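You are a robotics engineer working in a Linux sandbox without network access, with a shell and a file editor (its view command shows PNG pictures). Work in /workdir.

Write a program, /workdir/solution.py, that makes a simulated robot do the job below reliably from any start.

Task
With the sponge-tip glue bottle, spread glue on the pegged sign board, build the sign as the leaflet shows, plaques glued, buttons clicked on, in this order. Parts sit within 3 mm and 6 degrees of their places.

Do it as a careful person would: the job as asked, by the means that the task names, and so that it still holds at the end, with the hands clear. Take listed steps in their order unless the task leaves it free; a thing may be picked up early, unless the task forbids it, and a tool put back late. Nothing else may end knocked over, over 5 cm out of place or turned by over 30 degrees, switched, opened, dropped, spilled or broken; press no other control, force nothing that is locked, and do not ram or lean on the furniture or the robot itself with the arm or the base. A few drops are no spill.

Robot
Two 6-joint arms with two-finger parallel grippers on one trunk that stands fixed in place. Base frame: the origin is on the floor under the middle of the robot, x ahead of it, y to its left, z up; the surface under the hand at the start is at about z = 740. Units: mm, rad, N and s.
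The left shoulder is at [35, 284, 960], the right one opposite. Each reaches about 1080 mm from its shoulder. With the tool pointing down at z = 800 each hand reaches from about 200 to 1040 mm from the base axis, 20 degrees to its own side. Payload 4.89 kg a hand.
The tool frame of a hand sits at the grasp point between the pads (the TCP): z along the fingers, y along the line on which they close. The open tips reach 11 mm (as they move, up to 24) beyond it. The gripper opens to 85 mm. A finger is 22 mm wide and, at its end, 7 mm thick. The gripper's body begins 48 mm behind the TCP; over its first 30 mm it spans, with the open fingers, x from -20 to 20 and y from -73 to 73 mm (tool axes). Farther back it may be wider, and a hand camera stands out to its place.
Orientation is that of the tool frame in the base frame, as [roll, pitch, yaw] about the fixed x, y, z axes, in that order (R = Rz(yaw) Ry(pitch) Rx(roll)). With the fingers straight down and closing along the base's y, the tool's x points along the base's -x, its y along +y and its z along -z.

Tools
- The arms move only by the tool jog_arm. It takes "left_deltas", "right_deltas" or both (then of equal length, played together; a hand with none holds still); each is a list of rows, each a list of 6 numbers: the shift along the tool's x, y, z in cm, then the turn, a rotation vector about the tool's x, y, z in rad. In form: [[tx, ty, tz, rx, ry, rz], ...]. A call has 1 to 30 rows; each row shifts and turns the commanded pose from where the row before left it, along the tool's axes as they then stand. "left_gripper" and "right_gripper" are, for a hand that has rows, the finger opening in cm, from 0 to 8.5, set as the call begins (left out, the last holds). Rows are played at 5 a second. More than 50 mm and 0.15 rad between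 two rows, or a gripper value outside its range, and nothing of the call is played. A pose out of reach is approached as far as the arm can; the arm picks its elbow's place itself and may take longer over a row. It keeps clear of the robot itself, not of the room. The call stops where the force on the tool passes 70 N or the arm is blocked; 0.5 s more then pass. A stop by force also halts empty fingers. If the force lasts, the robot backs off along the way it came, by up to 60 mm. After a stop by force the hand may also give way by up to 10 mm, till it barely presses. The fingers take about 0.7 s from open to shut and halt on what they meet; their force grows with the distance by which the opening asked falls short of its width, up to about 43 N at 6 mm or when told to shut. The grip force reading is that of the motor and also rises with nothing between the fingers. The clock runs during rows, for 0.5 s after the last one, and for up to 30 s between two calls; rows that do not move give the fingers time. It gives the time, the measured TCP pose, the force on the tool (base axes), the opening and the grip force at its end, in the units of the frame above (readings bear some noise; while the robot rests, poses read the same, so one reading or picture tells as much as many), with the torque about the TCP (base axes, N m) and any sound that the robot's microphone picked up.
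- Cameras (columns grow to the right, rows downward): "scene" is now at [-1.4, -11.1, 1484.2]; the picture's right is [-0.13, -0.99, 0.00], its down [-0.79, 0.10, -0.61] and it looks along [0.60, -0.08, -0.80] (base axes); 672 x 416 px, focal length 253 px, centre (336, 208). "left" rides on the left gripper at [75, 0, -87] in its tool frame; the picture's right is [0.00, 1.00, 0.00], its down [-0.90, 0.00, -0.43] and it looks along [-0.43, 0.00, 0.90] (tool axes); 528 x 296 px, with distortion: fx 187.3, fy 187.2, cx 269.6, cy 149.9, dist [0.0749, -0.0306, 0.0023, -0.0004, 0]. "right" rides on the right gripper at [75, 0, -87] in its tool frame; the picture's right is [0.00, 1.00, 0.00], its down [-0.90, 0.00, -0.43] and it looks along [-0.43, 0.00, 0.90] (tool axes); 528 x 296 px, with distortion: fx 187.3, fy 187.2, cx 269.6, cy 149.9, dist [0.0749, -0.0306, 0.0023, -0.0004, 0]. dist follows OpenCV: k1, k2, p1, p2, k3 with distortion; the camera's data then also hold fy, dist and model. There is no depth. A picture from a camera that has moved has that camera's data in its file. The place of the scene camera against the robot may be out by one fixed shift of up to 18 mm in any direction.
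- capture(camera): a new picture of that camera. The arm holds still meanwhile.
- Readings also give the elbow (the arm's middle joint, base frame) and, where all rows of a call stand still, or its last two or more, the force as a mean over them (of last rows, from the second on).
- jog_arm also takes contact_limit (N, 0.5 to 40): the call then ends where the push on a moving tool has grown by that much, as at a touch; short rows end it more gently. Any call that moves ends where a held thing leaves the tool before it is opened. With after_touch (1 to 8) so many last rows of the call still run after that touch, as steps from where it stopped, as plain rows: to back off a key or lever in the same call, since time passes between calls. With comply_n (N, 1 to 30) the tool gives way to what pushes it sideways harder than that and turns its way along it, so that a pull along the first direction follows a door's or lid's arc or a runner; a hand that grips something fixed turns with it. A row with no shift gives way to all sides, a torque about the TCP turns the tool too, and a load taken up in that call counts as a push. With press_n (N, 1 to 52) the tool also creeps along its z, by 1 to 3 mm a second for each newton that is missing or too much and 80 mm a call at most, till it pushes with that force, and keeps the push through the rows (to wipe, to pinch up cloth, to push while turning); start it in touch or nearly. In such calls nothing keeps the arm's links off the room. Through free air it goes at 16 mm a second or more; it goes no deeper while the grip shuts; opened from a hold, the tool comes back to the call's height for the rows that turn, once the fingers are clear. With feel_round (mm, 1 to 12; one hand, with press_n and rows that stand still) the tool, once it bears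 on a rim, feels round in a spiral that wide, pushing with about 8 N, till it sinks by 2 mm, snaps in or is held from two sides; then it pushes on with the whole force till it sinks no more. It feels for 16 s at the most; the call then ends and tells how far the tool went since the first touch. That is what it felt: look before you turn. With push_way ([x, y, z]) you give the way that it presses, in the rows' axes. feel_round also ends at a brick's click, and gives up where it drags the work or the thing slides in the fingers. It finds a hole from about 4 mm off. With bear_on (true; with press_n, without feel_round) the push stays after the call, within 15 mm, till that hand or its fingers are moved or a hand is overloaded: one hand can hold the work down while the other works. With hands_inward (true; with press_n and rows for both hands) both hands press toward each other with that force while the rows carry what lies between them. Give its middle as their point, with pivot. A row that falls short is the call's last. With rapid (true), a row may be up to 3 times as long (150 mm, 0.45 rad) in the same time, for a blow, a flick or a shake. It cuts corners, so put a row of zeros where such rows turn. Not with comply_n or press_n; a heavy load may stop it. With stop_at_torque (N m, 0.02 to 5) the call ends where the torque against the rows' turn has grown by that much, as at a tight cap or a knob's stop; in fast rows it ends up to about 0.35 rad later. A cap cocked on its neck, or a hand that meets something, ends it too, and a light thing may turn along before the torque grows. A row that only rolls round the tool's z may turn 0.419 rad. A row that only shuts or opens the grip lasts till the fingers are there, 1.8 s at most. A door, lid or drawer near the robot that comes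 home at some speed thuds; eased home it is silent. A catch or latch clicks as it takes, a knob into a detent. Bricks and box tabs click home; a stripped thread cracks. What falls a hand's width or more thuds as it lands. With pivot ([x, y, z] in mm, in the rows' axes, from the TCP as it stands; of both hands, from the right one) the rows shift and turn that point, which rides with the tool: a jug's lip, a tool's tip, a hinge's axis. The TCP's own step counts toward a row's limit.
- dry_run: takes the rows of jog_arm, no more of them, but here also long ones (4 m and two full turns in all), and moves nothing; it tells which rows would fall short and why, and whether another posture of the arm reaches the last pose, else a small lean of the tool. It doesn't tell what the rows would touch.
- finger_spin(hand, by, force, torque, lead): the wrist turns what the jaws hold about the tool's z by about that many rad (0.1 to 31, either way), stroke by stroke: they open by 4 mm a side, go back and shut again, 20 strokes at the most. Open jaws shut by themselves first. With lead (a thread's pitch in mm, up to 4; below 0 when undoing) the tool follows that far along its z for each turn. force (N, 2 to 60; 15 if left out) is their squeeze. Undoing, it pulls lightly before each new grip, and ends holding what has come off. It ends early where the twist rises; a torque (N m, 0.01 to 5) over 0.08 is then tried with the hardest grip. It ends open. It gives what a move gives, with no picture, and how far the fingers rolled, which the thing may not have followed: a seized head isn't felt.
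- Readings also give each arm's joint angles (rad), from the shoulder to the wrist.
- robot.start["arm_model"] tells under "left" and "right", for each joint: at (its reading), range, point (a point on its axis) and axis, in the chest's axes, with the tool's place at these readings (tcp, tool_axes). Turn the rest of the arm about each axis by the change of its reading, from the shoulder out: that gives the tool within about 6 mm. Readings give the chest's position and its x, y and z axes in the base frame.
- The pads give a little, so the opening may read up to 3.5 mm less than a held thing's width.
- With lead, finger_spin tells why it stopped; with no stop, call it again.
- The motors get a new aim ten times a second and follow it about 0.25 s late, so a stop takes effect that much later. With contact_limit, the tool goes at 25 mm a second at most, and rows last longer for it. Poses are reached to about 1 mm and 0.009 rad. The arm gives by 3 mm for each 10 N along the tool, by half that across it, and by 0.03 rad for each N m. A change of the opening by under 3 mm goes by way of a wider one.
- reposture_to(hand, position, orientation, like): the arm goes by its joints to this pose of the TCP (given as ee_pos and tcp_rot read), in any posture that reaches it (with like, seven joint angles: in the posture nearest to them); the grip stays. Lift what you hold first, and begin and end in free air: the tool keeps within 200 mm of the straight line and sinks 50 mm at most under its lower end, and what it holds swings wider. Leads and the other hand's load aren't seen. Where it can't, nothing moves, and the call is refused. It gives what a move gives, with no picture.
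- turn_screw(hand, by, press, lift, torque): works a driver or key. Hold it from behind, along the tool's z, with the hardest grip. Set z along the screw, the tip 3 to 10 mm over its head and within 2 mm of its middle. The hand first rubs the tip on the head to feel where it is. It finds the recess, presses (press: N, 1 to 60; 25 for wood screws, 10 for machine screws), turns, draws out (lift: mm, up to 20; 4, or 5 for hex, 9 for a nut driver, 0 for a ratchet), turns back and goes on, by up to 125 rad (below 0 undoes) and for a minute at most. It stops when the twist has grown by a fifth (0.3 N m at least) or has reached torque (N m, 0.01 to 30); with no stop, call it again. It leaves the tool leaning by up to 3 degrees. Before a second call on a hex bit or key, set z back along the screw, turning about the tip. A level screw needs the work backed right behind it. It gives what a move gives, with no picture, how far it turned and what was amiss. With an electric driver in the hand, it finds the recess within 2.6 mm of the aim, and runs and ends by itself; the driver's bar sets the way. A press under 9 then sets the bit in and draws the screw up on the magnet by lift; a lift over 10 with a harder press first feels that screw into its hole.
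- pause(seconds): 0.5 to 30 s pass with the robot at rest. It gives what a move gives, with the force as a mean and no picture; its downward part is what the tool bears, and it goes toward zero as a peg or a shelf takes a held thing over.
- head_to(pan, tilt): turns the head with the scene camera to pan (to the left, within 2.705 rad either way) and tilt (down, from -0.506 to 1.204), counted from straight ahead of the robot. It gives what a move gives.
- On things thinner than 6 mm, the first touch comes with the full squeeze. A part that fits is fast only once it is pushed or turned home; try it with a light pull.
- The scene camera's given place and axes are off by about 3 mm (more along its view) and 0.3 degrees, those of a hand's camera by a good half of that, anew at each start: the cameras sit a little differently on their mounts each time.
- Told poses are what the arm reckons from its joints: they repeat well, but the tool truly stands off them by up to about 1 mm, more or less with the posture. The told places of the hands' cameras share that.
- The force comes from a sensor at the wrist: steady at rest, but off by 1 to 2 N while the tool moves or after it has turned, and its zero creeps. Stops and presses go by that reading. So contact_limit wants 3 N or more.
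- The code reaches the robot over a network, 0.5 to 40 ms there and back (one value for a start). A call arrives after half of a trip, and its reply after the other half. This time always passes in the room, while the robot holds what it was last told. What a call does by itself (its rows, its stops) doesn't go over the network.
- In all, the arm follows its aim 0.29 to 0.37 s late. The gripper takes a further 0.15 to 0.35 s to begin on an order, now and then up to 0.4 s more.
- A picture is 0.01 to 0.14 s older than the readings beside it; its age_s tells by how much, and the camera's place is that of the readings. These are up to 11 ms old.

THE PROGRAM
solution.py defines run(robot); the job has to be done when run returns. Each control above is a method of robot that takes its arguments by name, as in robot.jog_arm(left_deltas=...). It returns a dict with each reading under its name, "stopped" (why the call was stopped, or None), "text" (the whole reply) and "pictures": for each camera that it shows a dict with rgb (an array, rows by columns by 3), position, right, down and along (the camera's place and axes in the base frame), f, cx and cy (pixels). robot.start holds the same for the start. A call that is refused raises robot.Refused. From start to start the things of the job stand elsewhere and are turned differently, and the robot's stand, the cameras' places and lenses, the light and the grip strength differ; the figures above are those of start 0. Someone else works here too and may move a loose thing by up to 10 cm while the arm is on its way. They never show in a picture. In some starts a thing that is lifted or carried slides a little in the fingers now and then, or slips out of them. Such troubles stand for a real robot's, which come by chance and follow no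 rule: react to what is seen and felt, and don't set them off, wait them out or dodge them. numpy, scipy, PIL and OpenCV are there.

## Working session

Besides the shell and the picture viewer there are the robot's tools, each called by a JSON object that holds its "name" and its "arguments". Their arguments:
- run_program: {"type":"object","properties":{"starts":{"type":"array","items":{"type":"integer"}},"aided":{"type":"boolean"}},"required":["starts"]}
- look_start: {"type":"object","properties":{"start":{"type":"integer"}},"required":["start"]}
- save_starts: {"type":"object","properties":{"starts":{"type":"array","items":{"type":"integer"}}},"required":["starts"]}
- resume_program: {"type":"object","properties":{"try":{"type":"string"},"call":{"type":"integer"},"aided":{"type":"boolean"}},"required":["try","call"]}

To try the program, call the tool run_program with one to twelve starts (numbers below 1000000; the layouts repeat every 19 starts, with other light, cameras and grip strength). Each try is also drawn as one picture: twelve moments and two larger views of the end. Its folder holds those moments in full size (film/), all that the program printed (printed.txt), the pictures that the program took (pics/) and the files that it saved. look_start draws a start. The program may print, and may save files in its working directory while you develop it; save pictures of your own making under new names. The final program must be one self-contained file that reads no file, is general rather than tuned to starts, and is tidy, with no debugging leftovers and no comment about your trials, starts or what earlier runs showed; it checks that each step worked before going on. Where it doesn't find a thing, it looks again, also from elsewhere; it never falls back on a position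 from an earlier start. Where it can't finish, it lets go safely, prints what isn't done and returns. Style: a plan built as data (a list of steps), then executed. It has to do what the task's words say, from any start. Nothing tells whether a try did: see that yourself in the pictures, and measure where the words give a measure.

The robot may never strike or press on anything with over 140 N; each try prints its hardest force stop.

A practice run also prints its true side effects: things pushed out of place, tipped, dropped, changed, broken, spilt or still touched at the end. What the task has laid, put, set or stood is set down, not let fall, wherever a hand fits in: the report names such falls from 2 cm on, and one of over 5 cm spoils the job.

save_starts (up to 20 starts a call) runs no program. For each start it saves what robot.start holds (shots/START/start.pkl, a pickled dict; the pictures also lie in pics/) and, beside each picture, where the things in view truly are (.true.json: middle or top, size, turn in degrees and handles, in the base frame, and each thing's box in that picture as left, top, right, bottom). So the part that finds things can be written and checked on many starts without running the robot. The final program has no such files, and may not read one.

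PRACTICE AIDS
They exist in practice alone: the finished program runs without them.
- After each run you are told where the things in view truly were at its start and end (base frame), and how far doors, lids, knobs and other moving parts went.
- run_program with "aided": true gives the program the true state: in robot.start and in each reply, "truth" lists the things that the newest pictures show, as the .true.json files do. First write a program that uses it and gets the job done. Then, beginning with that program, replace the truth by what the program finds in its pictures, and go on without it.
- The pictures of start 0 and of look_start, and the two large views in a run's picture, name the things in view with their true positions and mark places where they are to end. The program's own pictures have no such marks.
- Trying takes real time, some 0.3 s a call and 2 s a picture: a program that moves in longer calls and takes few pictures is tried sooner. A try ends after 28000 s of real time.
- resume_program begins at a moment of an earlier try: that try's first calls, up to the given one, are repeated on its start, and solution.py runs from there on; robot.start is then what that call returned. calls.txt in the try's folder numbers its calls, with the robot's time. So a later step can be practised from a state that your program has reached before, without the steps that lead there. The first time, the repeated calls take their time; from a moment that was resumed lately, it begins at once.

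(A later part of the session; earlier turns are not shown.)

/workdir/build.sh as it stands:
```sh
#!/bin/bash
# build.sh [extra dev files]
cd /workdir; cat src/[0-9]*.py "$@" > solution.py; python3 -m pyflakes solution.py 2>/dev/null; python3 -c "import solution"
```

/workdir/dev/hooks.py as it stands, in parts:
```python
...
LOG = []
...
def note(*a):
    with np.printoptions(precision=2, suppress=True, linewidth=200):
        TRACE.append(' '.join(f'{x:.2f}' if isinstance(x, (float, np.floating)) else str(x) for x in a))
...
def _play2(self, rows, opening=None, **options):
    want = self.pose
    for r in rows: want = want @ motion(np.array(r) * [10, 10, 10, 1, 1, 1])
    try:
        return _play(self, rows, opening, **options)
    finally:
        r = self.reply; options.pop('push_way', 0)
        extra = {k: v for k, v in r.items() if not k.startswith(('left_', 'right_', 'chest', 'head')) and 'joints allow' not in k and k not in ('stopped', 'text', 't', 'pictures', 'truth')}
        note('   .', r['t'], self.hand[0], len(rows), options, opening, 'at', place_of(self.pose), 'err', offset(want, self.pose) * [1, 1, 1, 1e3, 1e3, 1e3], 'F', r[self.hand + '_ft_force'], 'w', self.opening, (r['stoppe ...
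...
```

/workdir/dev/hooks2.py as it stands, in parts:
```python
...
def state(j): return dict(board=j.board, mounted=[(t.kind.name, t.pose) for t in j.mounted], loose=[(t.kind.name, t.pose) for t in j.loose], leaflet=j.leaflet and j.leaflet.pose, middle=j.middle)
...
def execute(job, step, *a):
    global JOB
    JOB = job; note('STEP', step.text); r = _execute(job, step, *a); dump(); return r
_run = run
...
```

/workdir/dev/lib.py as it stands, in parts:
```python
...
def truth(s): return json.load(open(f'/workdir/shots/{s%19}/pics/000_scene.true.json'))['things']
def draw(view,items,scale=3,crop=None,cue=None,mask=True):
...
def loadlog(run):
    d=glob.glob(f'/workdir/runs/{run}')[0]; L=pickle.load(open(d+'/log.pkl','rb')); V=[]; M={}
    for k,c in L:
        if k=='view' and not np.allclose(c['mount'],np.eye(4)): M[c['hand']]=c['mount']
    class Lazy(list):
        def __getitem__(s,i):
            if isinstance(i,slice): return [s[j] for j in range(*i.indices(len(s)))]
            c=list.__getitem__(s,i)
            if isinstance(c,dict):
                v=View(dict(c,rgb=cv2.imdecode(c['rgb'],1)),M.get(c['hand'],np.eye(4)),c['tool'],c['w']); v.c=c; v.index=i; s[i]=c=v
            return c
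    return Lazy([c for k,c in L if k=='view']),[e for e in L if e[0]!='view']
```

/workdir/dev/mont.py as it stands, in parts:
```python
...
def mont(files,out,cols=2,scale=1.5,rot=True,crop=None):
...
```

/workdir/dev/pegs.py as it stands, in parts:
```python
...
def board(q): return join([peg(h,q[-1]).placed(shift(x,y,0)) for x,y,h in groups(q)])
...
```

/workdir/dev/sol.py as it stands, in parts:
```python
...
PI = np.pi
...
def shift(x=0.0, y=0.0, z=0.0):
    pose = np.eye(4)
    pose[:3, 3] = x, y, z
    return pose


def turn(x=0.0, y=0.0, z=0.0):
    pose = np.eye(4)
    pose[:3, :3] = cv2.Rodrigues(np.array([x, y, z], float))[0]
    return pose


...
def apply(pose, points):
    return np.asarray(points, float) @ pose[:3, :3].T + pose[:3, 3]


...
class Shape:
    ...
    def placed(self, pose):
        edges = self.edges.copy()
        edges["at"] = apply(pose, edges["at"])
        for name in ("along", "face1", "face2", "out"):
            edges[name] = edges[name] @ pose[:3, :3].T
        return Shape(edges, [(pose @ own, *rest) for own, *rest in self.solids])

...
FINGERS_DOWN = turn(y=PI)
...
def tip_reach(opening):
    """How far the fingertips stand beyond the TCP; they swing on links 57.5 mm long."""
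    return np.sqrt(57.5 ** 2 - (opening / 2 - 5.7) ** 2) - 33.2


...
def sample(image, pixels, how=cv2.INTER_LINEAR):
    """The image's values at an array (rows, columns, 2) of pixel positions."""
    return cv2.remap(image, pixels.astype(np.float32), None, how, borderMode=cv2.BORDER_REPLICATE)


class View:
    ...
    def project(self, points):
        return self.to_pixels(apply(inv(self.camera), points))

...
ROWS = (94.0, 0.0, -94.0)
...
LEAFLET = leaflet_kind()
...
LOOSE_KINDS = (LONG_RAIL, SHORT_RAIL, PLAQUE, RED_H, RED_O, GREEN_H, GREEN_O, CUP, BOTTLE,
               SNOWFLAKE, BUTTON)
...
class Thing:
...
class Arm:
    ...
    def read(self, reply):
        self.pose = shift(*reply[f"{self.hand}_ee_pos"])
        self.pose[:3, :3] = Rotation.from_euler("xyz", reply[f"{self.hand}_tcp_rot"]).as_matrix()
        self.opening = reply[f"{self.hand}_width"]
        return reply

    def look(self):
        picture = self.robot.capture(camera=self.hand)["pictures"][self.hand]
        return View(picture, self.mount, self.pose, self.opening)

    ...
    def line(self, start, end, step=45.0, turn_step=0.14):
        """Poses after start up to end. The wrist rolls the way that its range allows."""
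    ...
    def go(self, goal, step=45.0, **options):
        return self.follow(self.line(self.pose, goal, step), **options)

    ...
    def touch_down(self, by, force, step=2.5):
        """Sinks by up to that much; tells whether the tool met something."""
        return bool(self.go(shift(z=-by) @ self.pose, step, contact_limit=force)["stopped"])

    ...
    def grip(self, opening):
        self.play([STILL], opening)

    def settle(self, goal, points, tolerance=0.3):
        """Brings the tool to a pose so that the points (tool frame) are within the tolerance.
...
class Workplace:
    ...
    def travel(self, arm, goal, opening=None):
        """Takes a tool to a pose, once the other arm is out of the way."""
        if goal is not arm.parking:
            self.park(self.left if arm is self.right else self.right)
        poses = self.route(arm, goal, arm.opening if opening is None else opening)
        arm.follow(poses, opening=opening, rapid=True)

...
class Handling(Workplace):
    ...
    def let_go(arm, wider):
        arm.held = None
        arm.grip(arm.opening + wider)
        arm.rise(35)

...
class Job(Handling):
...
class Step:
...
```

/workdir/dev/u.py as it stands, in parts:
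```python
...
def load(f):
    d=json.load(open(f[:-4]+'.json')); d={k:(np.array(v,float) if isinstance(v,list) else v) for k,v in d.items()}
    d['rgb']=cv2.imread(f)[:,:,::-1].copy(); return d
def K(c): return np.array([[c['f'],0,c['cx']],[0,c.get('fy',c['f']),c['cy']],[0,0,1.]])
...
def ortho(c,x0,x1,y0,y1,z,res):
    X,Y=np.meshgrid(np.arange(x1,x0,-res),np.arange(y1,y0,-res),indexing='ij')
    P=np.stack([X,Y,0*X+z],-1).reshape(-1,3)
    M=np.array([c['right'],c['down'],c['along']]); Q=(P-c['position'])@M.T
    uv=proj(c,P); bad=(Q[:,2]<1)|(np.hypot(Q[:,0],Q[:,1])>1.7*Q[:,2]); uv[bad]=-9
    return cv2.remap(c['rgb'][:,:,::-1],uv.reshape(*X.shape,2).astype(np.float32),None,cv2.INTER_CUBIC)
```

```bash
cd /workdir && cat dev/mont.py; cat > /tmp/a.py <<'E'
import sys; sys.path.insert(0,'dev')
from lib import *
V,L=loadlog('009*')
R=[e for k,e in L if k=='refit']
ims=[]
for e in R:
    if e['views'] in ([89],[89,90],[81,82],[85,86]):
        k={k.name:k for k in LOOSE_KINDS}[e['kind']]
        ims.append(draw(V[e['views'][-1]],[(k.shape,e['after'])],scale=2))
cv2.imwrite('v/a.png',np.vstack([np.hstack(ims[:2]),np.hstack(ims[2:4])]))
E
rm -f v/a.png; python3 /tmp/a.py
```

```text
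import sys,cv2,numpy as np
def mont(files,out,cols=2,scale=1.5,rot=True,crop=None):
    ims=[cv2.imread(f) if isinstance(f,str) else f for f in files]
    if crop: ims=[i[crop[1]:crop[3],crop[0]:crop[2]] for i in ims]
    if rot: ims=[i[::-1,::-1] for i in ims]
    ims=[cv2.resize(i,None,fx=scale,fy=scale,interpolation=cv2.INTER_CUBIC) for i in ims]
    h=max(i.shape[0] for i in ims); w=max(i.shape[1] for i in ims)
    ims=[cv2.copyMakeBorder(i,0,h-i.shape[0]+2,0,w-i.shape[1]+2,cv2.BORDER_CONSTANT) for i in ims]
    while len(ims)%cols: ims.append(np.zeros_like(ims[0]))
    cv2.imwrite(out,np.vstack([np.hstack(ims[i:i+cols]) for i in range(0,len(ims),cols)]))
```

View /workdir/v/a.png

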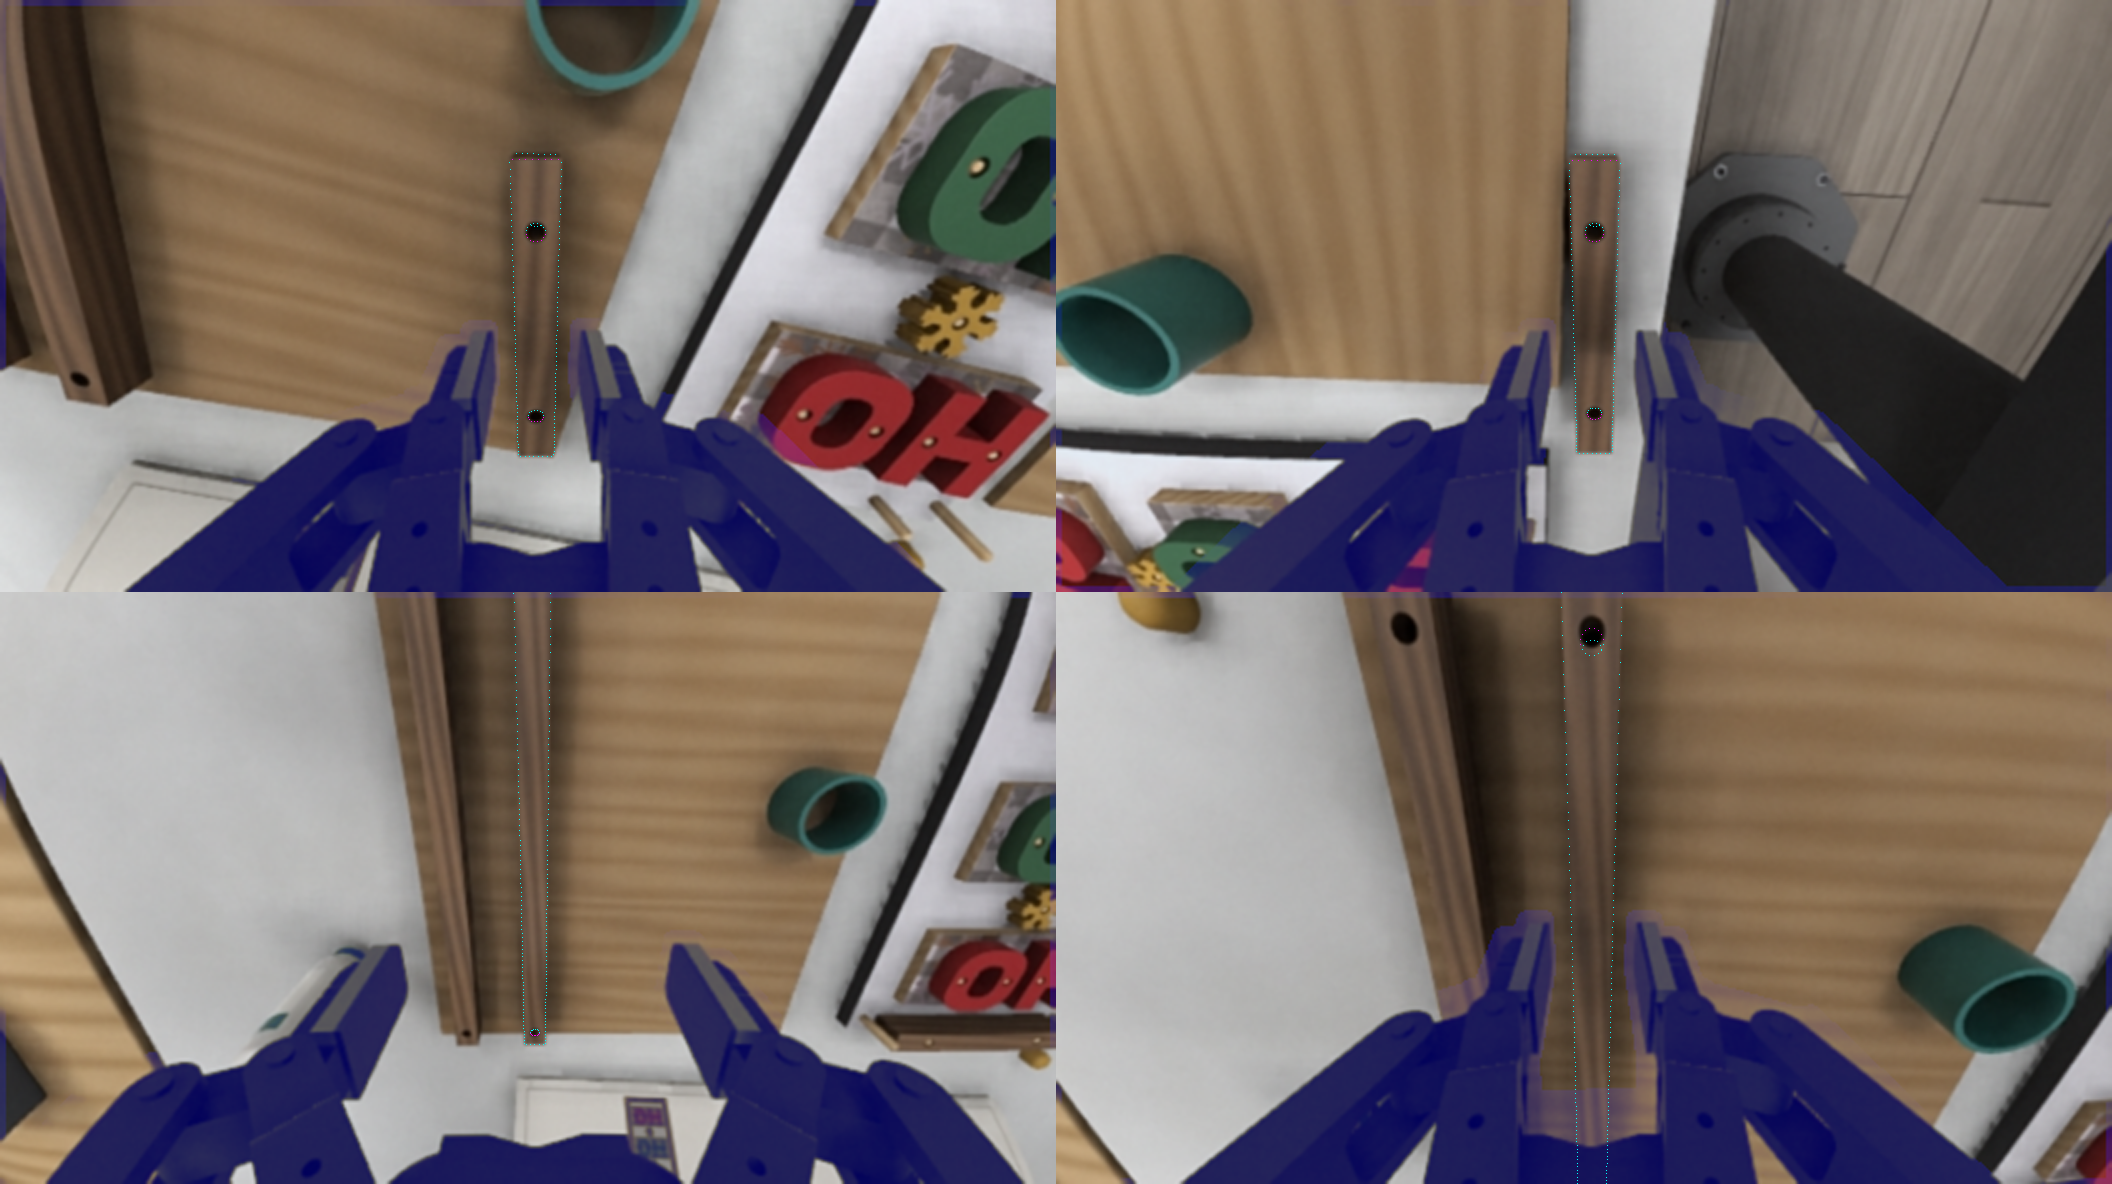

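```bash
cd /workdir && grep 'leant on' runs/009*/trace.txt | head -1 | cut -c200-900; cat dev/u.py; cat > /tmp/a.py <<'E'
import sys; sys.path.insert(0,'dev')
from lib import *
ims=[cv2.resize(cv2.imread(f'shots/{s}/pics/000_scene.png'),None,fx=.6,fy=.6,interpolation=cv2.INTER_AREA) for s in range(19)]
mont(ims,'v/a.png',cols=5,scale=1,rot=False)
s=pickle.load(open('shots/7/start.pkl','rb'))
for k,v in s['arm_model']['left'].items(): print(k,v)
E
rm -f v/a.png; python3 /tmp/a.py
```

```text
omething outside) {'the left forearm leant on something, up to 95 N': '', 'hardest press of base, trunk or arm so far': '46 N', 'stops so far': 1, 'stopped in row 4 (left hand)': 'the arm was blocked (forearm on something outside); the commanded pose is now the measured one'}
import numpy as np, cv2, json, pickle
def load(f):
    d=json.load(open(f[:-4]+'.json')); d={k:(np.array(v,float) if isinstance(v,list) else v) for k,v in d.items()}
    d['rgb']=cv2.imread(f)[:,:,::-1].copy(); return d
def K(c): return np.array([[c['f'],0,c['cx']],[0,c.get('fy',c['f']),c['cy']],[0,0,1.]])
def ray(c,uv):
    n=cv2.undistortPoints(np.array(uv,float).reshape(-1,1,2),K(c),np.array(c.get('dist',np.zeros(5)),float)).reshape(-1,2)
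    return n[:,:1]*c['right']+n[:,1:]*c['down']+c['along']
def hit(c,uv,z):
    r=ray(c,uv); return c['position']+r*((z-c['position'][2])/r[:,2:])
def proj(c,P):
    M=np.array([c['right'],c['down'],c['along']]); Q=(np.array(P,float).reshape(-1,3)-c['position'])@M.T
    return cv2.projectPoints(Q,np.zeros(3),np.zeros(3),K(c),np.array(c.get('dist',np.zeros(5)),float))[0].reshape(-1,2)
def ortho(c,x0,x1,y0,y1,z,res):
    X,Y=np.meshgrid(np.arange(x1,x0,-res),np.arange(y1,y0,-res),indexing='ij')
    P=np.stack([X,Y,0*X+z],-1).reshape(-1,3)
    M=np.array([c['right'],c['down'],c['along']]); Q=(P-c['position'])@M.T
    uv=proj(c,P); bad=(Q[:,2]<1)|(np.hypot(Q[:,0],Q[:,1])>1.7*Q[:,2]); uv[bad]=-9
    return cv2.remap(c['rgb'][:,:,::-1],uv.reshape(*X.shape,2).astype(np.float32),None,cv2.INTER_CUBIC)
at [0.31346, 0.33161, 0.0, 1.49261, 1.82474, 1.57045, 0.31381]
range [[-2.96706, 2.96706], [-1.65806, 1.95477], [0.0, 0.0], [0.03491, 2.86234], [-1.15192, 4.76475], [-2.96706, 2.96706], [-3.05433, 3.05433]]
point [[60.0, 420.0, 0.0], [17.4, 288.7, 0.0], [17.4, 288.7, 0.0], [189.4, 370.7, 401.9], [550.4, 253.6, 303.6], [511.3, 132.8, 303.6], [606.4, 101.9, 203.7]]
axis [[0.0, 0.0, -1.0], [0.3084, 0.9512, 0.0], [0.0, 0.0, 0.0], [0.3084, 0.9512, 0.0], [-0.3084, -0.9512, 0.0], [0.9512, -0.3084, 0.0006], [-0.0005, 0.0005, 1.0]]
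slides [False, False, False, False, False, False, False]
tcp [606.5, 101.9, 61.6]
tool_axes [[-1.0, -0.0002, -0.0005], [-0.0002, 1.0, -0.0005], [0.0005, -0.0005, -1.0]]
```

View /workdir/v/a.png

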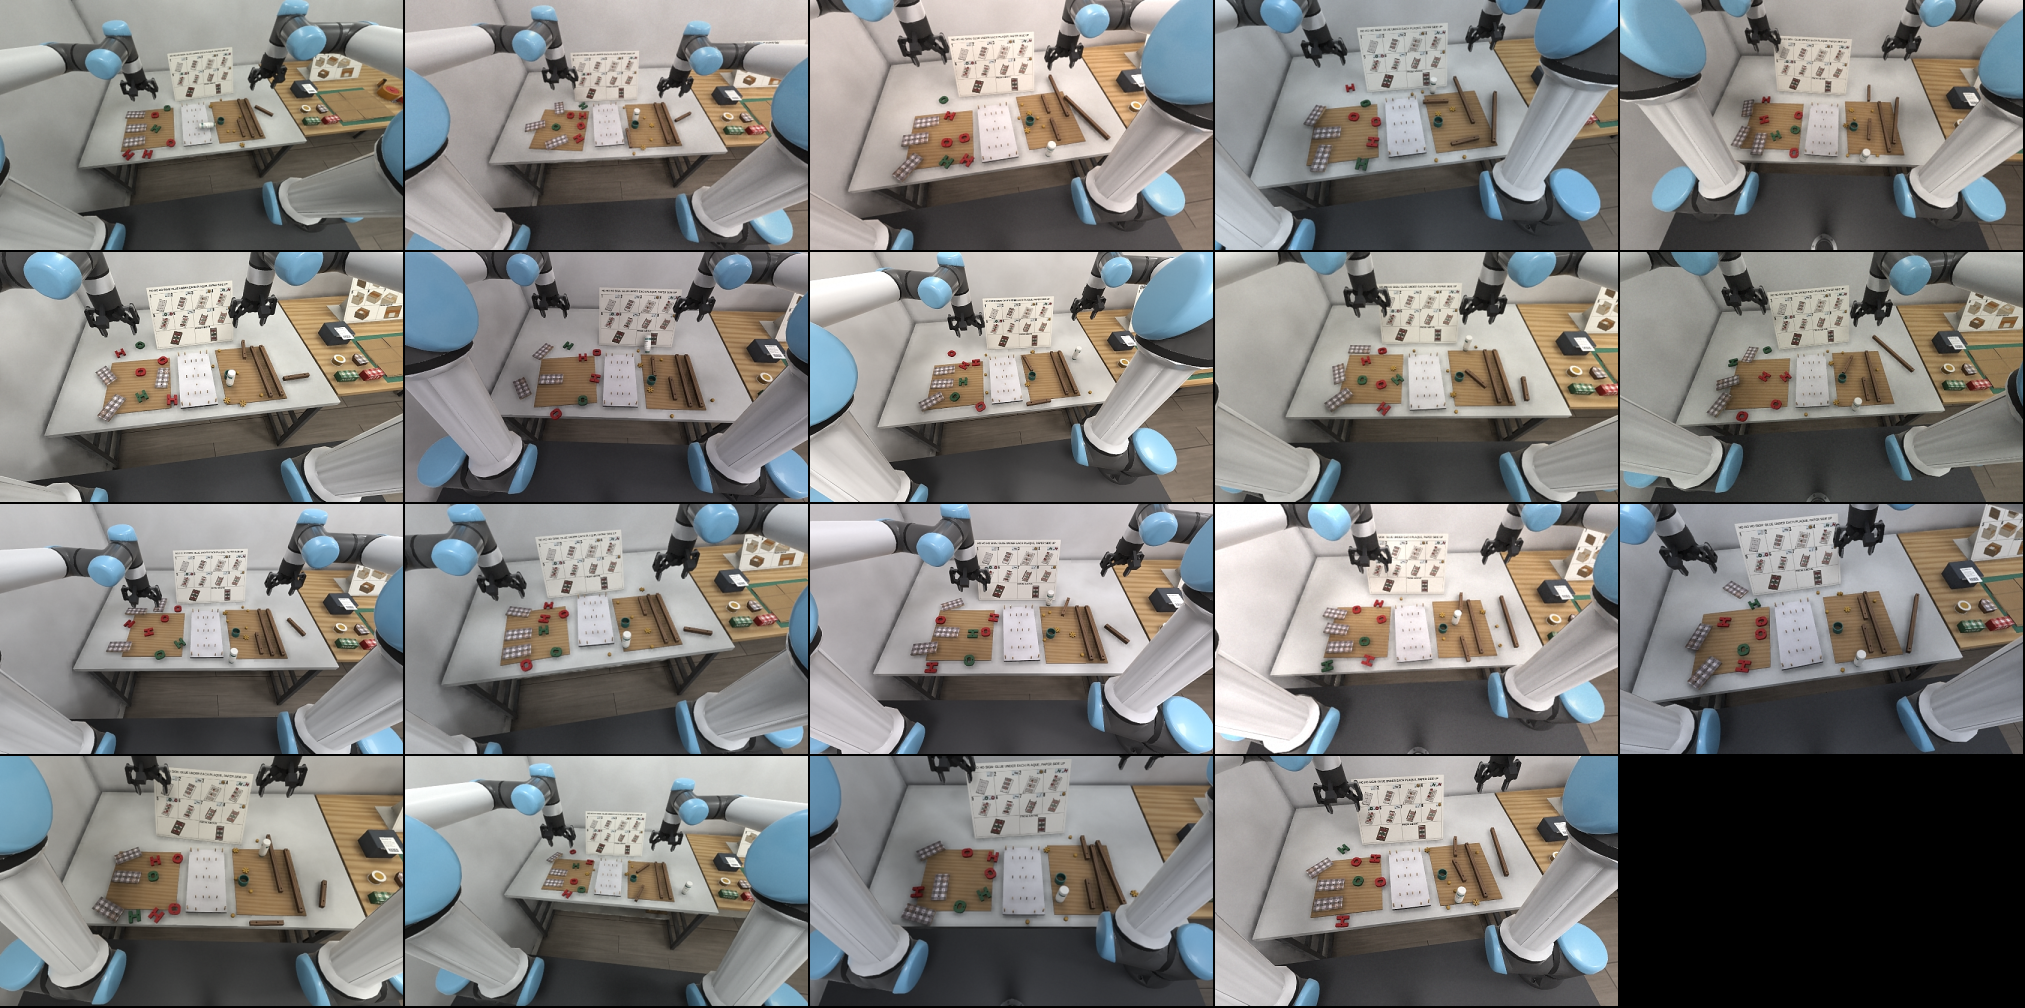

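```bash
cd /workdir && cat > /tmp/a.py <<'E'
import sys; sys.path.insert(0,'dev')
from lib import *
import u
ims=[]
for s in (0,1,2,5,7,11,14,16):
    c=u.load(f'shots/{s}/pics/000_scene.png'); b=[t for t in truth(s) if 'board' in t['name']][0]
    x,y=b['middle'][:2]
    im=np.ascontiguousarray(u.ortho(c,x-300,x+700,y-800,y+800,740,3.2))
    for g in range(-800,801,100):
        cv2.line(im,(int((800-g)/3.2),0),(int((800-g)/3.2),400 if g in(600,-600) else 8),(0,0,255),1)
    for g in range(-300,701,100):
        cv2.line(im,(0,int((700-g)/3.2)),(600 if g in (500,-200) else 8,int((700-g)/3.2)),(0,0,255),1)
    ims.append(im)
mont(ims,'v/a.png',cols=3,scale=1,rot=False)
print([( [t for t in truth(s) if 'board' in t['name']][0]['middle'][:2],[t for t in truth(s) if 'board' in t['name']][0].get('turn')) for s in range(19)])
E
rm -f v/a.png; python3 /tmp/a.py
```

```text
Traceback (most recent call last):
  File "/tmp/a.py", line 7, in <module>
    x,y=b['middle'][:2]
        ~^^^^^^^^^^
KeyError: 'middle'
```

View /workdir/v/a.png

```text
The path /workdir/v/a.png does not exist. Please provide a valid path.
```

```bash
cd /workdir && python3 -c "
import json; print(json.load(open('shots/0/pics/000_scene.true.json'))['things'][1])"
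```

```text
{'name': 'pegged sign board', 'centre': [591.0, -40.0, 761.0], 'size': [160.0, 310.0, 42.0], 'yaw': -90.0, 'tilt': 0, 'foot_top_z': [740.0, 782.0], 'box': [302, 169, 354, 245]}
```

```bash
cd /workdir && sed -i "s/'middle'/'centre'/g; s/'turn'/'yaw'/" /tmp/a.py; rm -f v/a.png; python3 /tmp/a.py
```

```text
[([591.0, -40.0], -90.0), ([606.0, -33.0], -88.0), ([478.0, -30.0], -89.0), ([491.0, -40.0], -90.0), ([422.0, 15.0], -93.0), ([541.0, -40.0], -90.0), ([491.0, -40.0], -90.0), ([541.0, -40.0], -90.0), ([469.0, -32.0], -87.0), ([441.0, 10.0], -90.0), ([591.0, -40.0], -90.0), ([634.0, -52.0], -92.0), ([496.0, -50.0], -88.0), ([425.0, 8.0], -87.0), ([441.0, 24.0], -86.0), ([441.0, 10.0], -90.0), ([691.0, 60.0], -90.0), ([385.0, -45.0], -90.0), ([491.0, -40.0], -90.0)]
```

View /workdir/v/a.png

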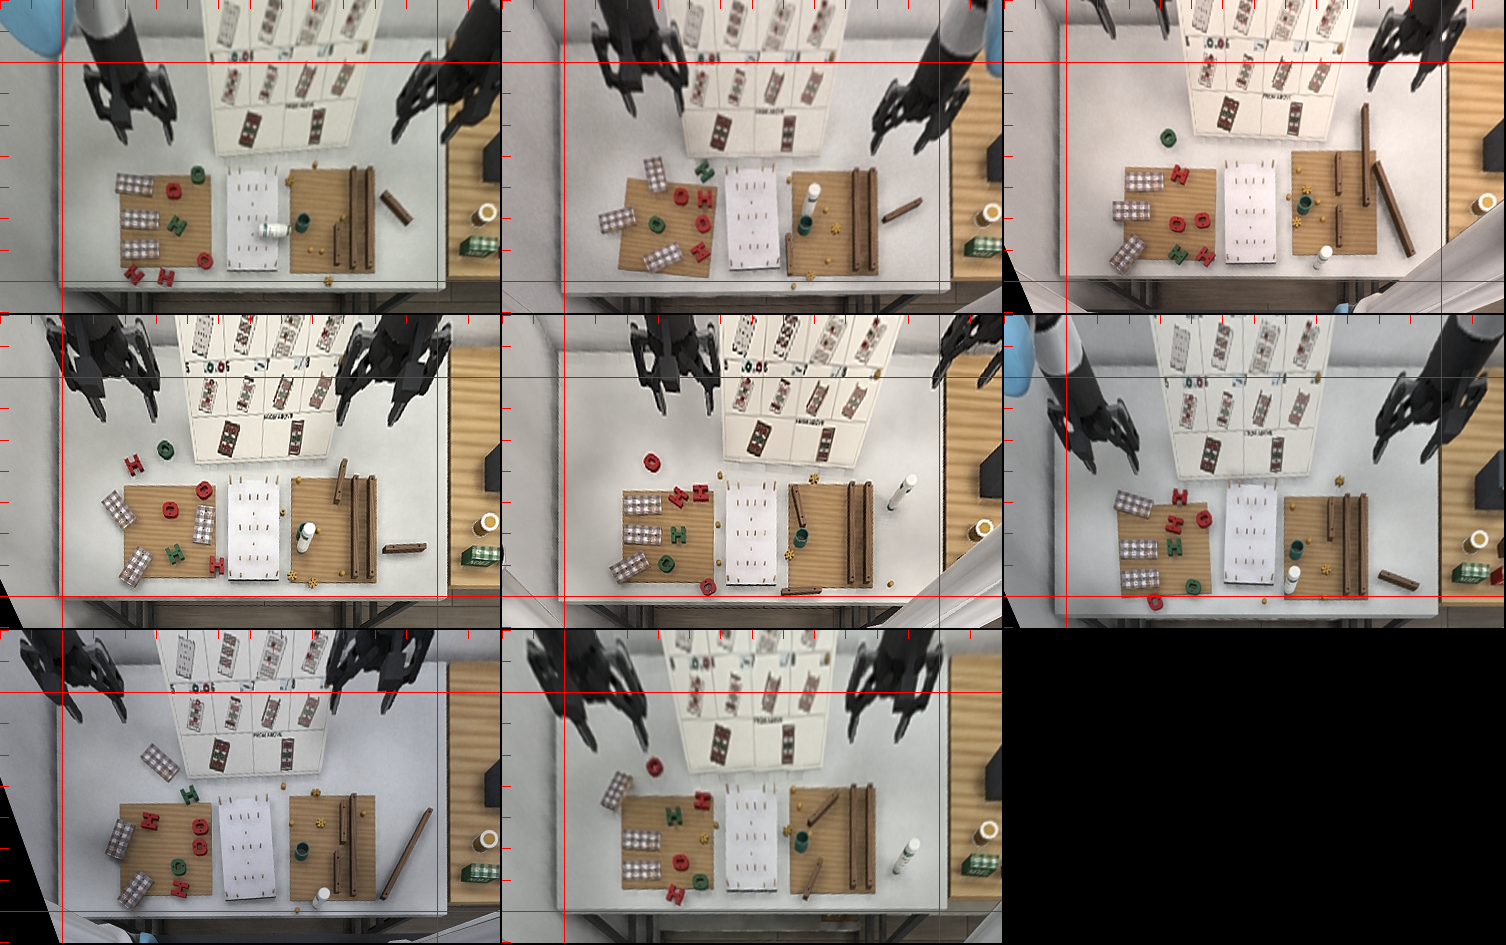

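```bash
cd /workdir && grep -E "STEP|press_n|contact_limit': 8|contact_limit': 3|contact_limit': 4" runs/009*/trace.txt | sed 's/{.stopped in.*//' | cut -c1-170 | head -52; cat > /tmp/a.py <<'E'
import sys; sys.path.insert(0,'dev')
from lib import *
V,L=loadlog('009*')
ims=[draw(V[i],[],scale=1,mask=False) for i in (25,29,35,39)]
mont(ims,'v/a.png',cols=2,scale=1.5,rot=False)
E
rm -f v/a.png; python3 /tmp/a.py; sed -n '1,3p;330,333p' runs/009*/calls.txt | cut -c1-200
```

```text
STEP find the board and the parts
STEP spread the glue
   . 89.20 r 8 {'contact_limit': 3} None at [656.6 -85.7 828.3] err [ 0.3  0.1  9.  -0.   0.  -0. ] F [0.7, 0.0, 0.1] w 32.80 stopped in row 7 (right hand): TOUCH 
   . 93.80 r 20 {'press_n': 4} None at [656.7   7.1 828.4] err [ 0.23 -1.2   0.1  -2.   -0.    0.  ] F [0.0, -1.1, 3.3] w 32.80  
   . 102.20 r 8 {'contact_limit': 3} None at [614.8 -85.8 828.3] err [-0.2 -0.2  9.  -0.   0.  -0. ] F [0.3, 0.9, 0.4] w 32.80 stopped in row 7 (right hand): TOUCH 
   . 106.80 r 20 {'press_n': 4} None at [614.7   7.3 828.4] err [ 0.09 -0.9   0.1  -1.    0.   -0.  ] F [1.0, -0.9, 2.8] w 32.80  
   . 113.60 r 8 {'contact_limit': 3} None at [563.4 -86.1 828.2] err [ 0.5   0.2   8.5   1.   -1.19 -0.01] F [0.3, 0.0, 0.9] w 32.80 stopped in row 7 (right hand): TOUCH 
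   . 118.30 r 20 {'press_n': 4} None at [562.3   6.6 828.4] err [-0.95 -1.3   0.2  -3.    1.18  2.  ] F [0.0, -1.4, 3.3] w 32.80  
   . 125.20 r 8 {'contact_limit': 3} None at [520.8 -86.8 828.2] err [-0.1 -0.   8.1  0.   0.   0. ] F [-0.5, 0.3, 0.2] w 32.80 stopped in row 7 (right hand): TOUCH 
   . 129.80 r 20 {'press_n': 4} None at [520.    5.9 828.2] err [-0.65 -1.3   0.   -1.   -0.01  0.  ] F [0.8, -1.0, 3.1] w 32.80  
   . 136.70 r 8 {'contact_limit': 3} None at [469.  -85.8 828.3] err [-0.   0.2  8.1  0.   0.  -0. ] F [0.0, -0.3, 0.4] w 32.80 stopped in row 7 (right hand): TOUCH 
   . 141.40 r 20 {'press_n': 4} None at [468.3   7.  828.3] err [-0.63 -1.2  -0.   -2.    2.    0.01] F [-0.2, -1.7, 3.7] w 32.80  
   . 149.70 r 8 {'contact_limit': 3} None at [426.8 -85.3 828.3] err [ 0.4   0.3   8.9  -0.01 -2.   -0.02] F [0.8, 0.5, 0.4] w 32.80 stopped in row 7 (right hand): TOUCH 
   . 154.30 r 20 {'press_n': 4} None at [426.6   7.1 828.3] err [-0.05 -1.6   0.   -3.99  2.01  0.01] F [0.1, -1.1, 4.0] w 32.80  
   . 165.10 r 16 {'contact_limit': 4} None at [ 639.9 -488.   814.4] err [-0.2  0.  10.5  0.  -0.  -0. ] F [0.4, 0.4, 1.2] w 32.80 stopped in row 15 (right hand): TOUCH 
STEP put on plaque 1 of 3
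   . 193.60 l 10 {'contact_limit': 8} None at [635.5 -25.2 774.5] err [-0.   -0.1   2.8   0.01 -2.   -0.01] F [0.9, -0.2, -1.7] w 58.00 stopped in row 10 (left hand): TOU
   . 195.50 l 6 {'press_n': 15} None at [635.5 -25.2 774.5] err [-0.    0.    0.   -1.01  1.99  0.  ] F [-5.1, 3.1, 14.3] w 58.00  
STEP put on plaque 2 of 3
   . 218.00 l 10 {'contact_limit': 8} None at [541.1 -55.4 774.9] err [-0.   0.   2.7  0.   0.   0. ] F [-1.2, 0.4, -2.0] w 58.00 stopped in row 10 (left hand): TOUCH 
   . 219.90 l 6 {'press_n': 15} None at [541.1 -55.5 774.8] err [ 0.  -0.1 -0.1  0.   0.   2. ] F [-6.0, 3.9, 16.6] w 58.00  
STEP put on plaque 3 of 3
   . 243.20 l 10 {'contact_limit': 8} None at [447.4 -24.1 775.1] err [0.3  0.6  2.7  0.   2.19 0.01] F [-1.8, 1.3, 2.3] w 58.00 stopped in row 10 (left hand): TOUCH 
   . 245.00 l 6 {'press_n': 15} None at [447.3 -24.1 775. ] err [-0.1  -0.   -0.1  -2.   -1.18 -0.  ] F [-2.1, 2.0, 13.9] w 58.00  
STEP put on snowflake 1 of 2
   . 274.50 r 6 {'contact_limit': 8} None at [588.1 -39.7 779.3] err [ 0.2   0.4   2.3   1.19 -0.01 -0.01] F [-1.3, -0.5, 4.5] w 28.80  
   . 276.40 r 6 {'press_n': 8} None at [588.2 -39.6 779.2] err [ 0.1   0.1  -0.1   1.97 -2.03 -0.01] F [-1.5, -0.9, 7.0] w 28.80  
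STEP put on snowflake 2 of 2
   . 298.20 r 6 {'contact_limit': 8} None at [494.5 -39.5 778.9] err [-0.2   0.1   2.1  -2.01 -1.99 -0.  ] F [-0.4, 0.1, 3.2] w 28.80  
   . 300.10 r 6 {'press_n': 8} None at [494.6 -39.4 778.1] err [ 0.1  0.1 -0.8 -0.  -0.   0. ] F [-1.7, -0.8, 7.7] w 28.80  
STEP put on red H 1 of 3
   . 330.60 l 7 {'contact_limit': 8} None at [634.4  -0.2 786.7] err [ 0.2  -0.    1.6  -0.98  3.19 -0.01] F [-0.8, 0.5, 5.0] w 48.00  
   . 332.40 l 6 {'press_n': 12} None at [634.6  -0.3 786.3] err [ 0.2  -0.1  -0.4  -0.01 -2.    0.01] F [-3.1, 2.2, 13.6] w 48.00  
STEP put on green H 2 of 3
   . 354.80 l 7 {'contact_limit': 8} None at [540.9  -0.7 786.4] err [ 0.4  -0.4   1.6  -2.01 -1.99 -0.01] F [-1.1, 0.6, 3.5] w 48.00  
   . 356.60 l 6 {'press_n': 12} None at [540.9  -0.7 786.4] err [ 0. -0.  0. -0. -0.  0.] F [0.1, 1.6, 11.5] w 48.00  
STEP put on red H 3 of 3
   . 379.80 l 7 {'contact_limit': 8} None at [447.  -25.5 786.2] err [-0.3   0.1   1.6  -2.   -0.01  0.  ] F [-0.3, 0.7, 4.1] w 48.00  
   . 381.60 l 6 {'press_n': 12} None at [447.1 -25.5 786.2] err [ 0.1   0.    0.   -1.   -0.01  0.  ] F [-2.5, 2.5, 12.8] w 48.00  
STEP put on red O 1 of 3
   . 405.00 l 7 {'contact_limit': 8} None at [634.1 -66.7 787. ] err [-0.1  -0.3   1.8  -2.03 -0.94  1.  ] F [-1.3, -0.3, 4.6] w 48.40  
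   . 406.80 l 6 {'press_n': 12} None at [634.2 -66.4 785.6] err [ 0.1  0.3 -1.4  0.   0.  -1. ] F [-2.8, 1.0, 10.8] w 48.00  
STEP put on green O 2 of 3
   . 429.40 l 7 {'contact_limit': 8} None at [540.7 -66.7 787.1] err [ 0.  -0.1  1.7 -2.  -2.  -0. ] F [-1.8, 1.4, 4.8] w 48.00  
   . 431.30 l 6 {'press_n': 12} None at [540.7 -66.8 787. ] err [-0.  -0.1 -0.1 -0.   0.   2. ] F [-3.2, 3.0, 11.5] w 48.00  
STEP put on red O 3 of 3
   . 455.80 l 7 {'contact_limit': 8} None at [446.8 -67.2 787.3] err [-0.6 -0.3  1.3 -0.   0.  -0. ] F [-0.6, 0.0, 0.7] w 48.00 stopped in row 7 (left hand): TOUCH 
   . 457.60 l 6 {'press_n': 12} None at [446.8 -67.2 787.2] err [-0.    0.   -0.1  -2.   -2.19 -0.  ] F [-3.1, 3.0, 12.3] w 48.00  
STEP put on short rail 1 of 2
   . 485.10 r 10 {'contact_limit': 8} None at [687.9 -39.2 785.6] err [ 0.1   0.1   2.4  -5.   -0.99  1.  ] F [-1.7, 0.2, 3.9] w 16.00  
   . 487.00 r 6 {'press_n': 12} None at [687.9 -39.1 785.6] err [ 0.   0.1  0.  -0.   0.   1. ] F [-4.2, -1.4, 12.6] w 16.00  
STEP put on short rail 2 of 2
1 2.3 s jog_arm
2 4.4 s jog_arm
3 4.4 s capture
330 473.3 s jog_arm
331 474.1 s jog_arm
332 476.6 s jog_arm
333 476.6 s capture
```

View /workdir/v/a.png

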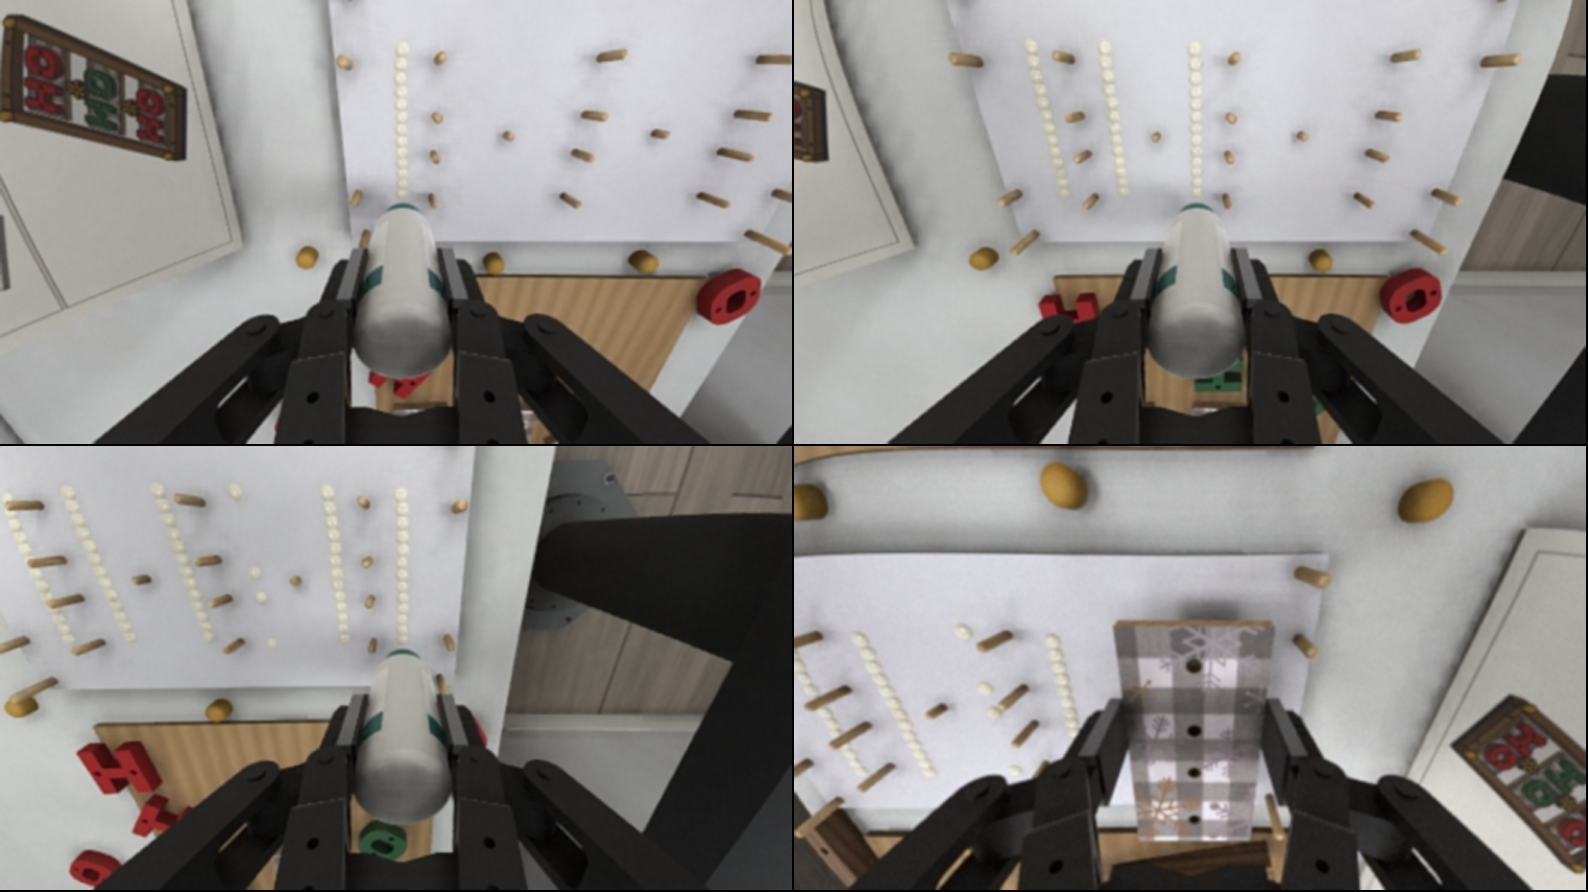

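```bash
cd /workdir && cat > /tmp/a.py <<'E'
import sys; sys.path.insert(0,'dev')
from lib import *
V,L=loadlog('009*')
B=[e for k,e in L if k=='load'][3]['board']
for i,y in zip((25,27,29,31,33,35),[r+s*21 for r in ROWS for s in (1,-1)]):
    v=V[i]; P=np.array([[(x,y+d,0.5) for x in np.arange(-44,45,4)] for d in (-1.5,1.5,-9,9)])
    px=v.project(apply(B,P)); c=sample(v.image,px)+.04; yl=np.log(c[...,:2].mean(-1)/c[...,2])
    print(i,np.rint(100*(yl[:2].mean(0)-np.median(yl[2:]))).astype(int), np.median(yl[2:]).round(2), yl[2:].std().round(3))
E
python3 /tmp/a.py
cat > dev/mkresume.py <<'E'
"""mkresume.py RUN 'step text' : writes dev/resume.py, prints the call to resume at"""
import sys,glob,pickle,base64,re,numpy as np
d=glob.glob(f'/workdir/runs/{sys.argv[1]}*')[0]; text=sys.argv[2]
L=pickle.load(open(d+'/log.pkl','rb')); T=open(d+'/trace.txt').read().split('\n')
i=[n for n,l in enumerate(T) if l.startswith('STEP') and text in l][0]
t=float([l for l in T[:i] if l.startswith('   .')][-1].split()[1])
calls=[l.split() for l in open(d+'/calls.txt')]
call=max(int(c[0]) for c in calls if c[0].isdigit() and float(c[1])<=t+.01 and c[3]!='capture')
S={'mounts':{}}
for k,e in L:
    if k=='view':
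        if e['t']>t+3 : break
        if not np.allclose(e['mount'],np.eye(4)): S['mounts'][e['hand']]=e['mount']
    elif k in('survey','seat','step'):
        S.update(e)
        if k=='step' and text in e['text']: break
n=int(re.search(r'start(\d+)',d).group(1))
S['arm_model']=pickle.load(open(f'/workdir/shots/{n%19}/start.pkl','rb'))['arm_model']; S['text']=T[i][5:]
open('/workdir/dev/resume.py','w').write(f'''
import base64
STATE=pickle.loads(base64.b64decode({base64.b64encode(pickle.dumps(S))!r}))
_init=Job.__init__
def _init2(j,robot):
    robot.start['arm_model']=STATE['arm_model']; _init(j,robot); K={{k.name:k for k in LOOSE_KINDS}}
    j.board,j.middle,j.mats=STATE['board'],STATE['middle'],STATE['mats']; j.leaflet=Thing(LEAFLET,STATE['leaflet']); j.surveys=1
    j.loose=[Thing(K[n],p) for n,p in STATE['loose']]; j.mounted=[Thing(K[n],p) for n,p in STATE['mounted']]
    for p in j.mounted: j.sign+=p.kind.shape.placed(p.pose)
    for a in j.arms: a.mount=STATE['mounts'][a.hand]; a.wall=j.middle[1]+600
Job.__init__=_init2
_plan=make_plan
def make_plan():
    p=_plan(); return p[[s.text for s in p].index(STATE['text']):]
''')
print(d.split('/')[-1],'call',call,S['text'],len(S['mounted']),len(S['loose']))
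E
python3 - <<'E'
s=open('/workdir/dev/hooks2.py').read()
s=s.replace("JOB = job; note('STEP', step.text);","JOB = job; note('STEP', step.text); LOG.append(('step', dict(state(job), text=step.text, mats=job.mats, mounts={a.hand: a.mount for a in job.arms})));")
open('/workdir/dev/hooks2.py','w').write(s)
s=open('/workdir/dev/hooks.py').read()
s=s.replace("'chest', 'head'))","'chest', 'head', 'stopped in', 'hardest', 'stops so'))")
open('/workdir/dev/hooks.py','w').write(s)
E
python3 dev/mkresume.py 009 'snowflake 1'
cat > dev/x2.py <<'E'
def pull(j,y):
    a=j.left; tool=j.board@shift(0,y,8-6+tip_reach(58))@FINGERS_DOWN
    tool=max((tool,tool@turn(z=PI)),key=a.ease)
    j.travel(a,shift(z=35)@tool,66); a.settle(shift(z=25)@tool,[(0,0,20)],.6); a.touch_down(25,6,4); a.grip(0)
    z=a.pose[2,3]; f0=a.reply['left_ft_force'][2]; out=[]
    for k in range(4):
        a.go(shift(z=1.5)@a.pose,contact_limit=20); r=a.read(a.robot.pause(seconds=.5)); out.append((round(a.pose[2,3]-z,1),round(r['left_ft_force'][2]-f0,1)))
    v=a.look(); print(y,r['t'],out,[(t['name'][:6],t['centre'][2],t['tilt']) for t in LOG[-1][1]['truth'] if 'board' in t['name'] or 'plaque' in t['name']])
    a.touch_down(8,8,1.5); j.let_go(a,6)
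def bond(j):
    for y in (-94,0,94): pull(j,y)
def make_plan(): return [Step('bond',bond)]
E
./build.sh dev/hooks.py dev/hooks2.py dev/resume.py dev/x2.py
```

```text
25 [ 5 11 11 10 10  9 10  9 10  9  9  9  9 10  9 10  9 10  9  9  9  9 10] -0.03 0.003
27 [ 1 10 10 10  9  9 10  8 10  9 10  8  9  9  9 10  8  9  8 10  8  8  9] -0.02 0.003
29 [ 2 10  9 10 10 10  9  9 10  9  9  9 10 10  9 10  9  9  9  9  9  9  9] -0.02 0.003
31 [10  6  0  0  0  0  0  3  9  5  0  3  8  4  0  0  0  0  0  0  0  0  5] -0.02 0.003
33 [ 4 10 10 10 10  9 10 10 11  8 10  9 10  9  9 10  9 10  9  9 10  9  9] -0.02 0.003
35 [ 7 10 10  9 10  9 10  9 11  9 10 10  9 10 10 10  8 10  9  9  9 10 10] -0.01 0.002Traceback (most recent call last):
  File "/workdir/dev/mkresume.py", line 12, in <module>
    if e['t']>t+3 : break
       ^^^^^^^^^^
TypeError: '>' not supported between instances of 'NoneType' and 'float'
cat: dev/resume.py: No such file or directory
```

```bash
cd /workdir && python3 - <<'E'
s=open('dev/mkresume.py').read()
s=s.replace("        if e['t']>t+3 : break\n","")
s=s.replace("        if k=='step' and text in e['text']: break","        if k=='step' and text in e['text']: break\n        if '009' in d and k=='seat' and len(e['mounted'])==sum(l.startswith(' seat') for l in T[:i]): break")
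open('dev/mkresume.py','w').write(s)
E
python3 dev/mkresume.py 009 'snowflake 1'; ./build.sh dev/hooks.py dev/hooks2.py dev/resume.py dev/x2.py
```

```text
009_start7 call 167 put on snowflake 1 of 2 3 18
```

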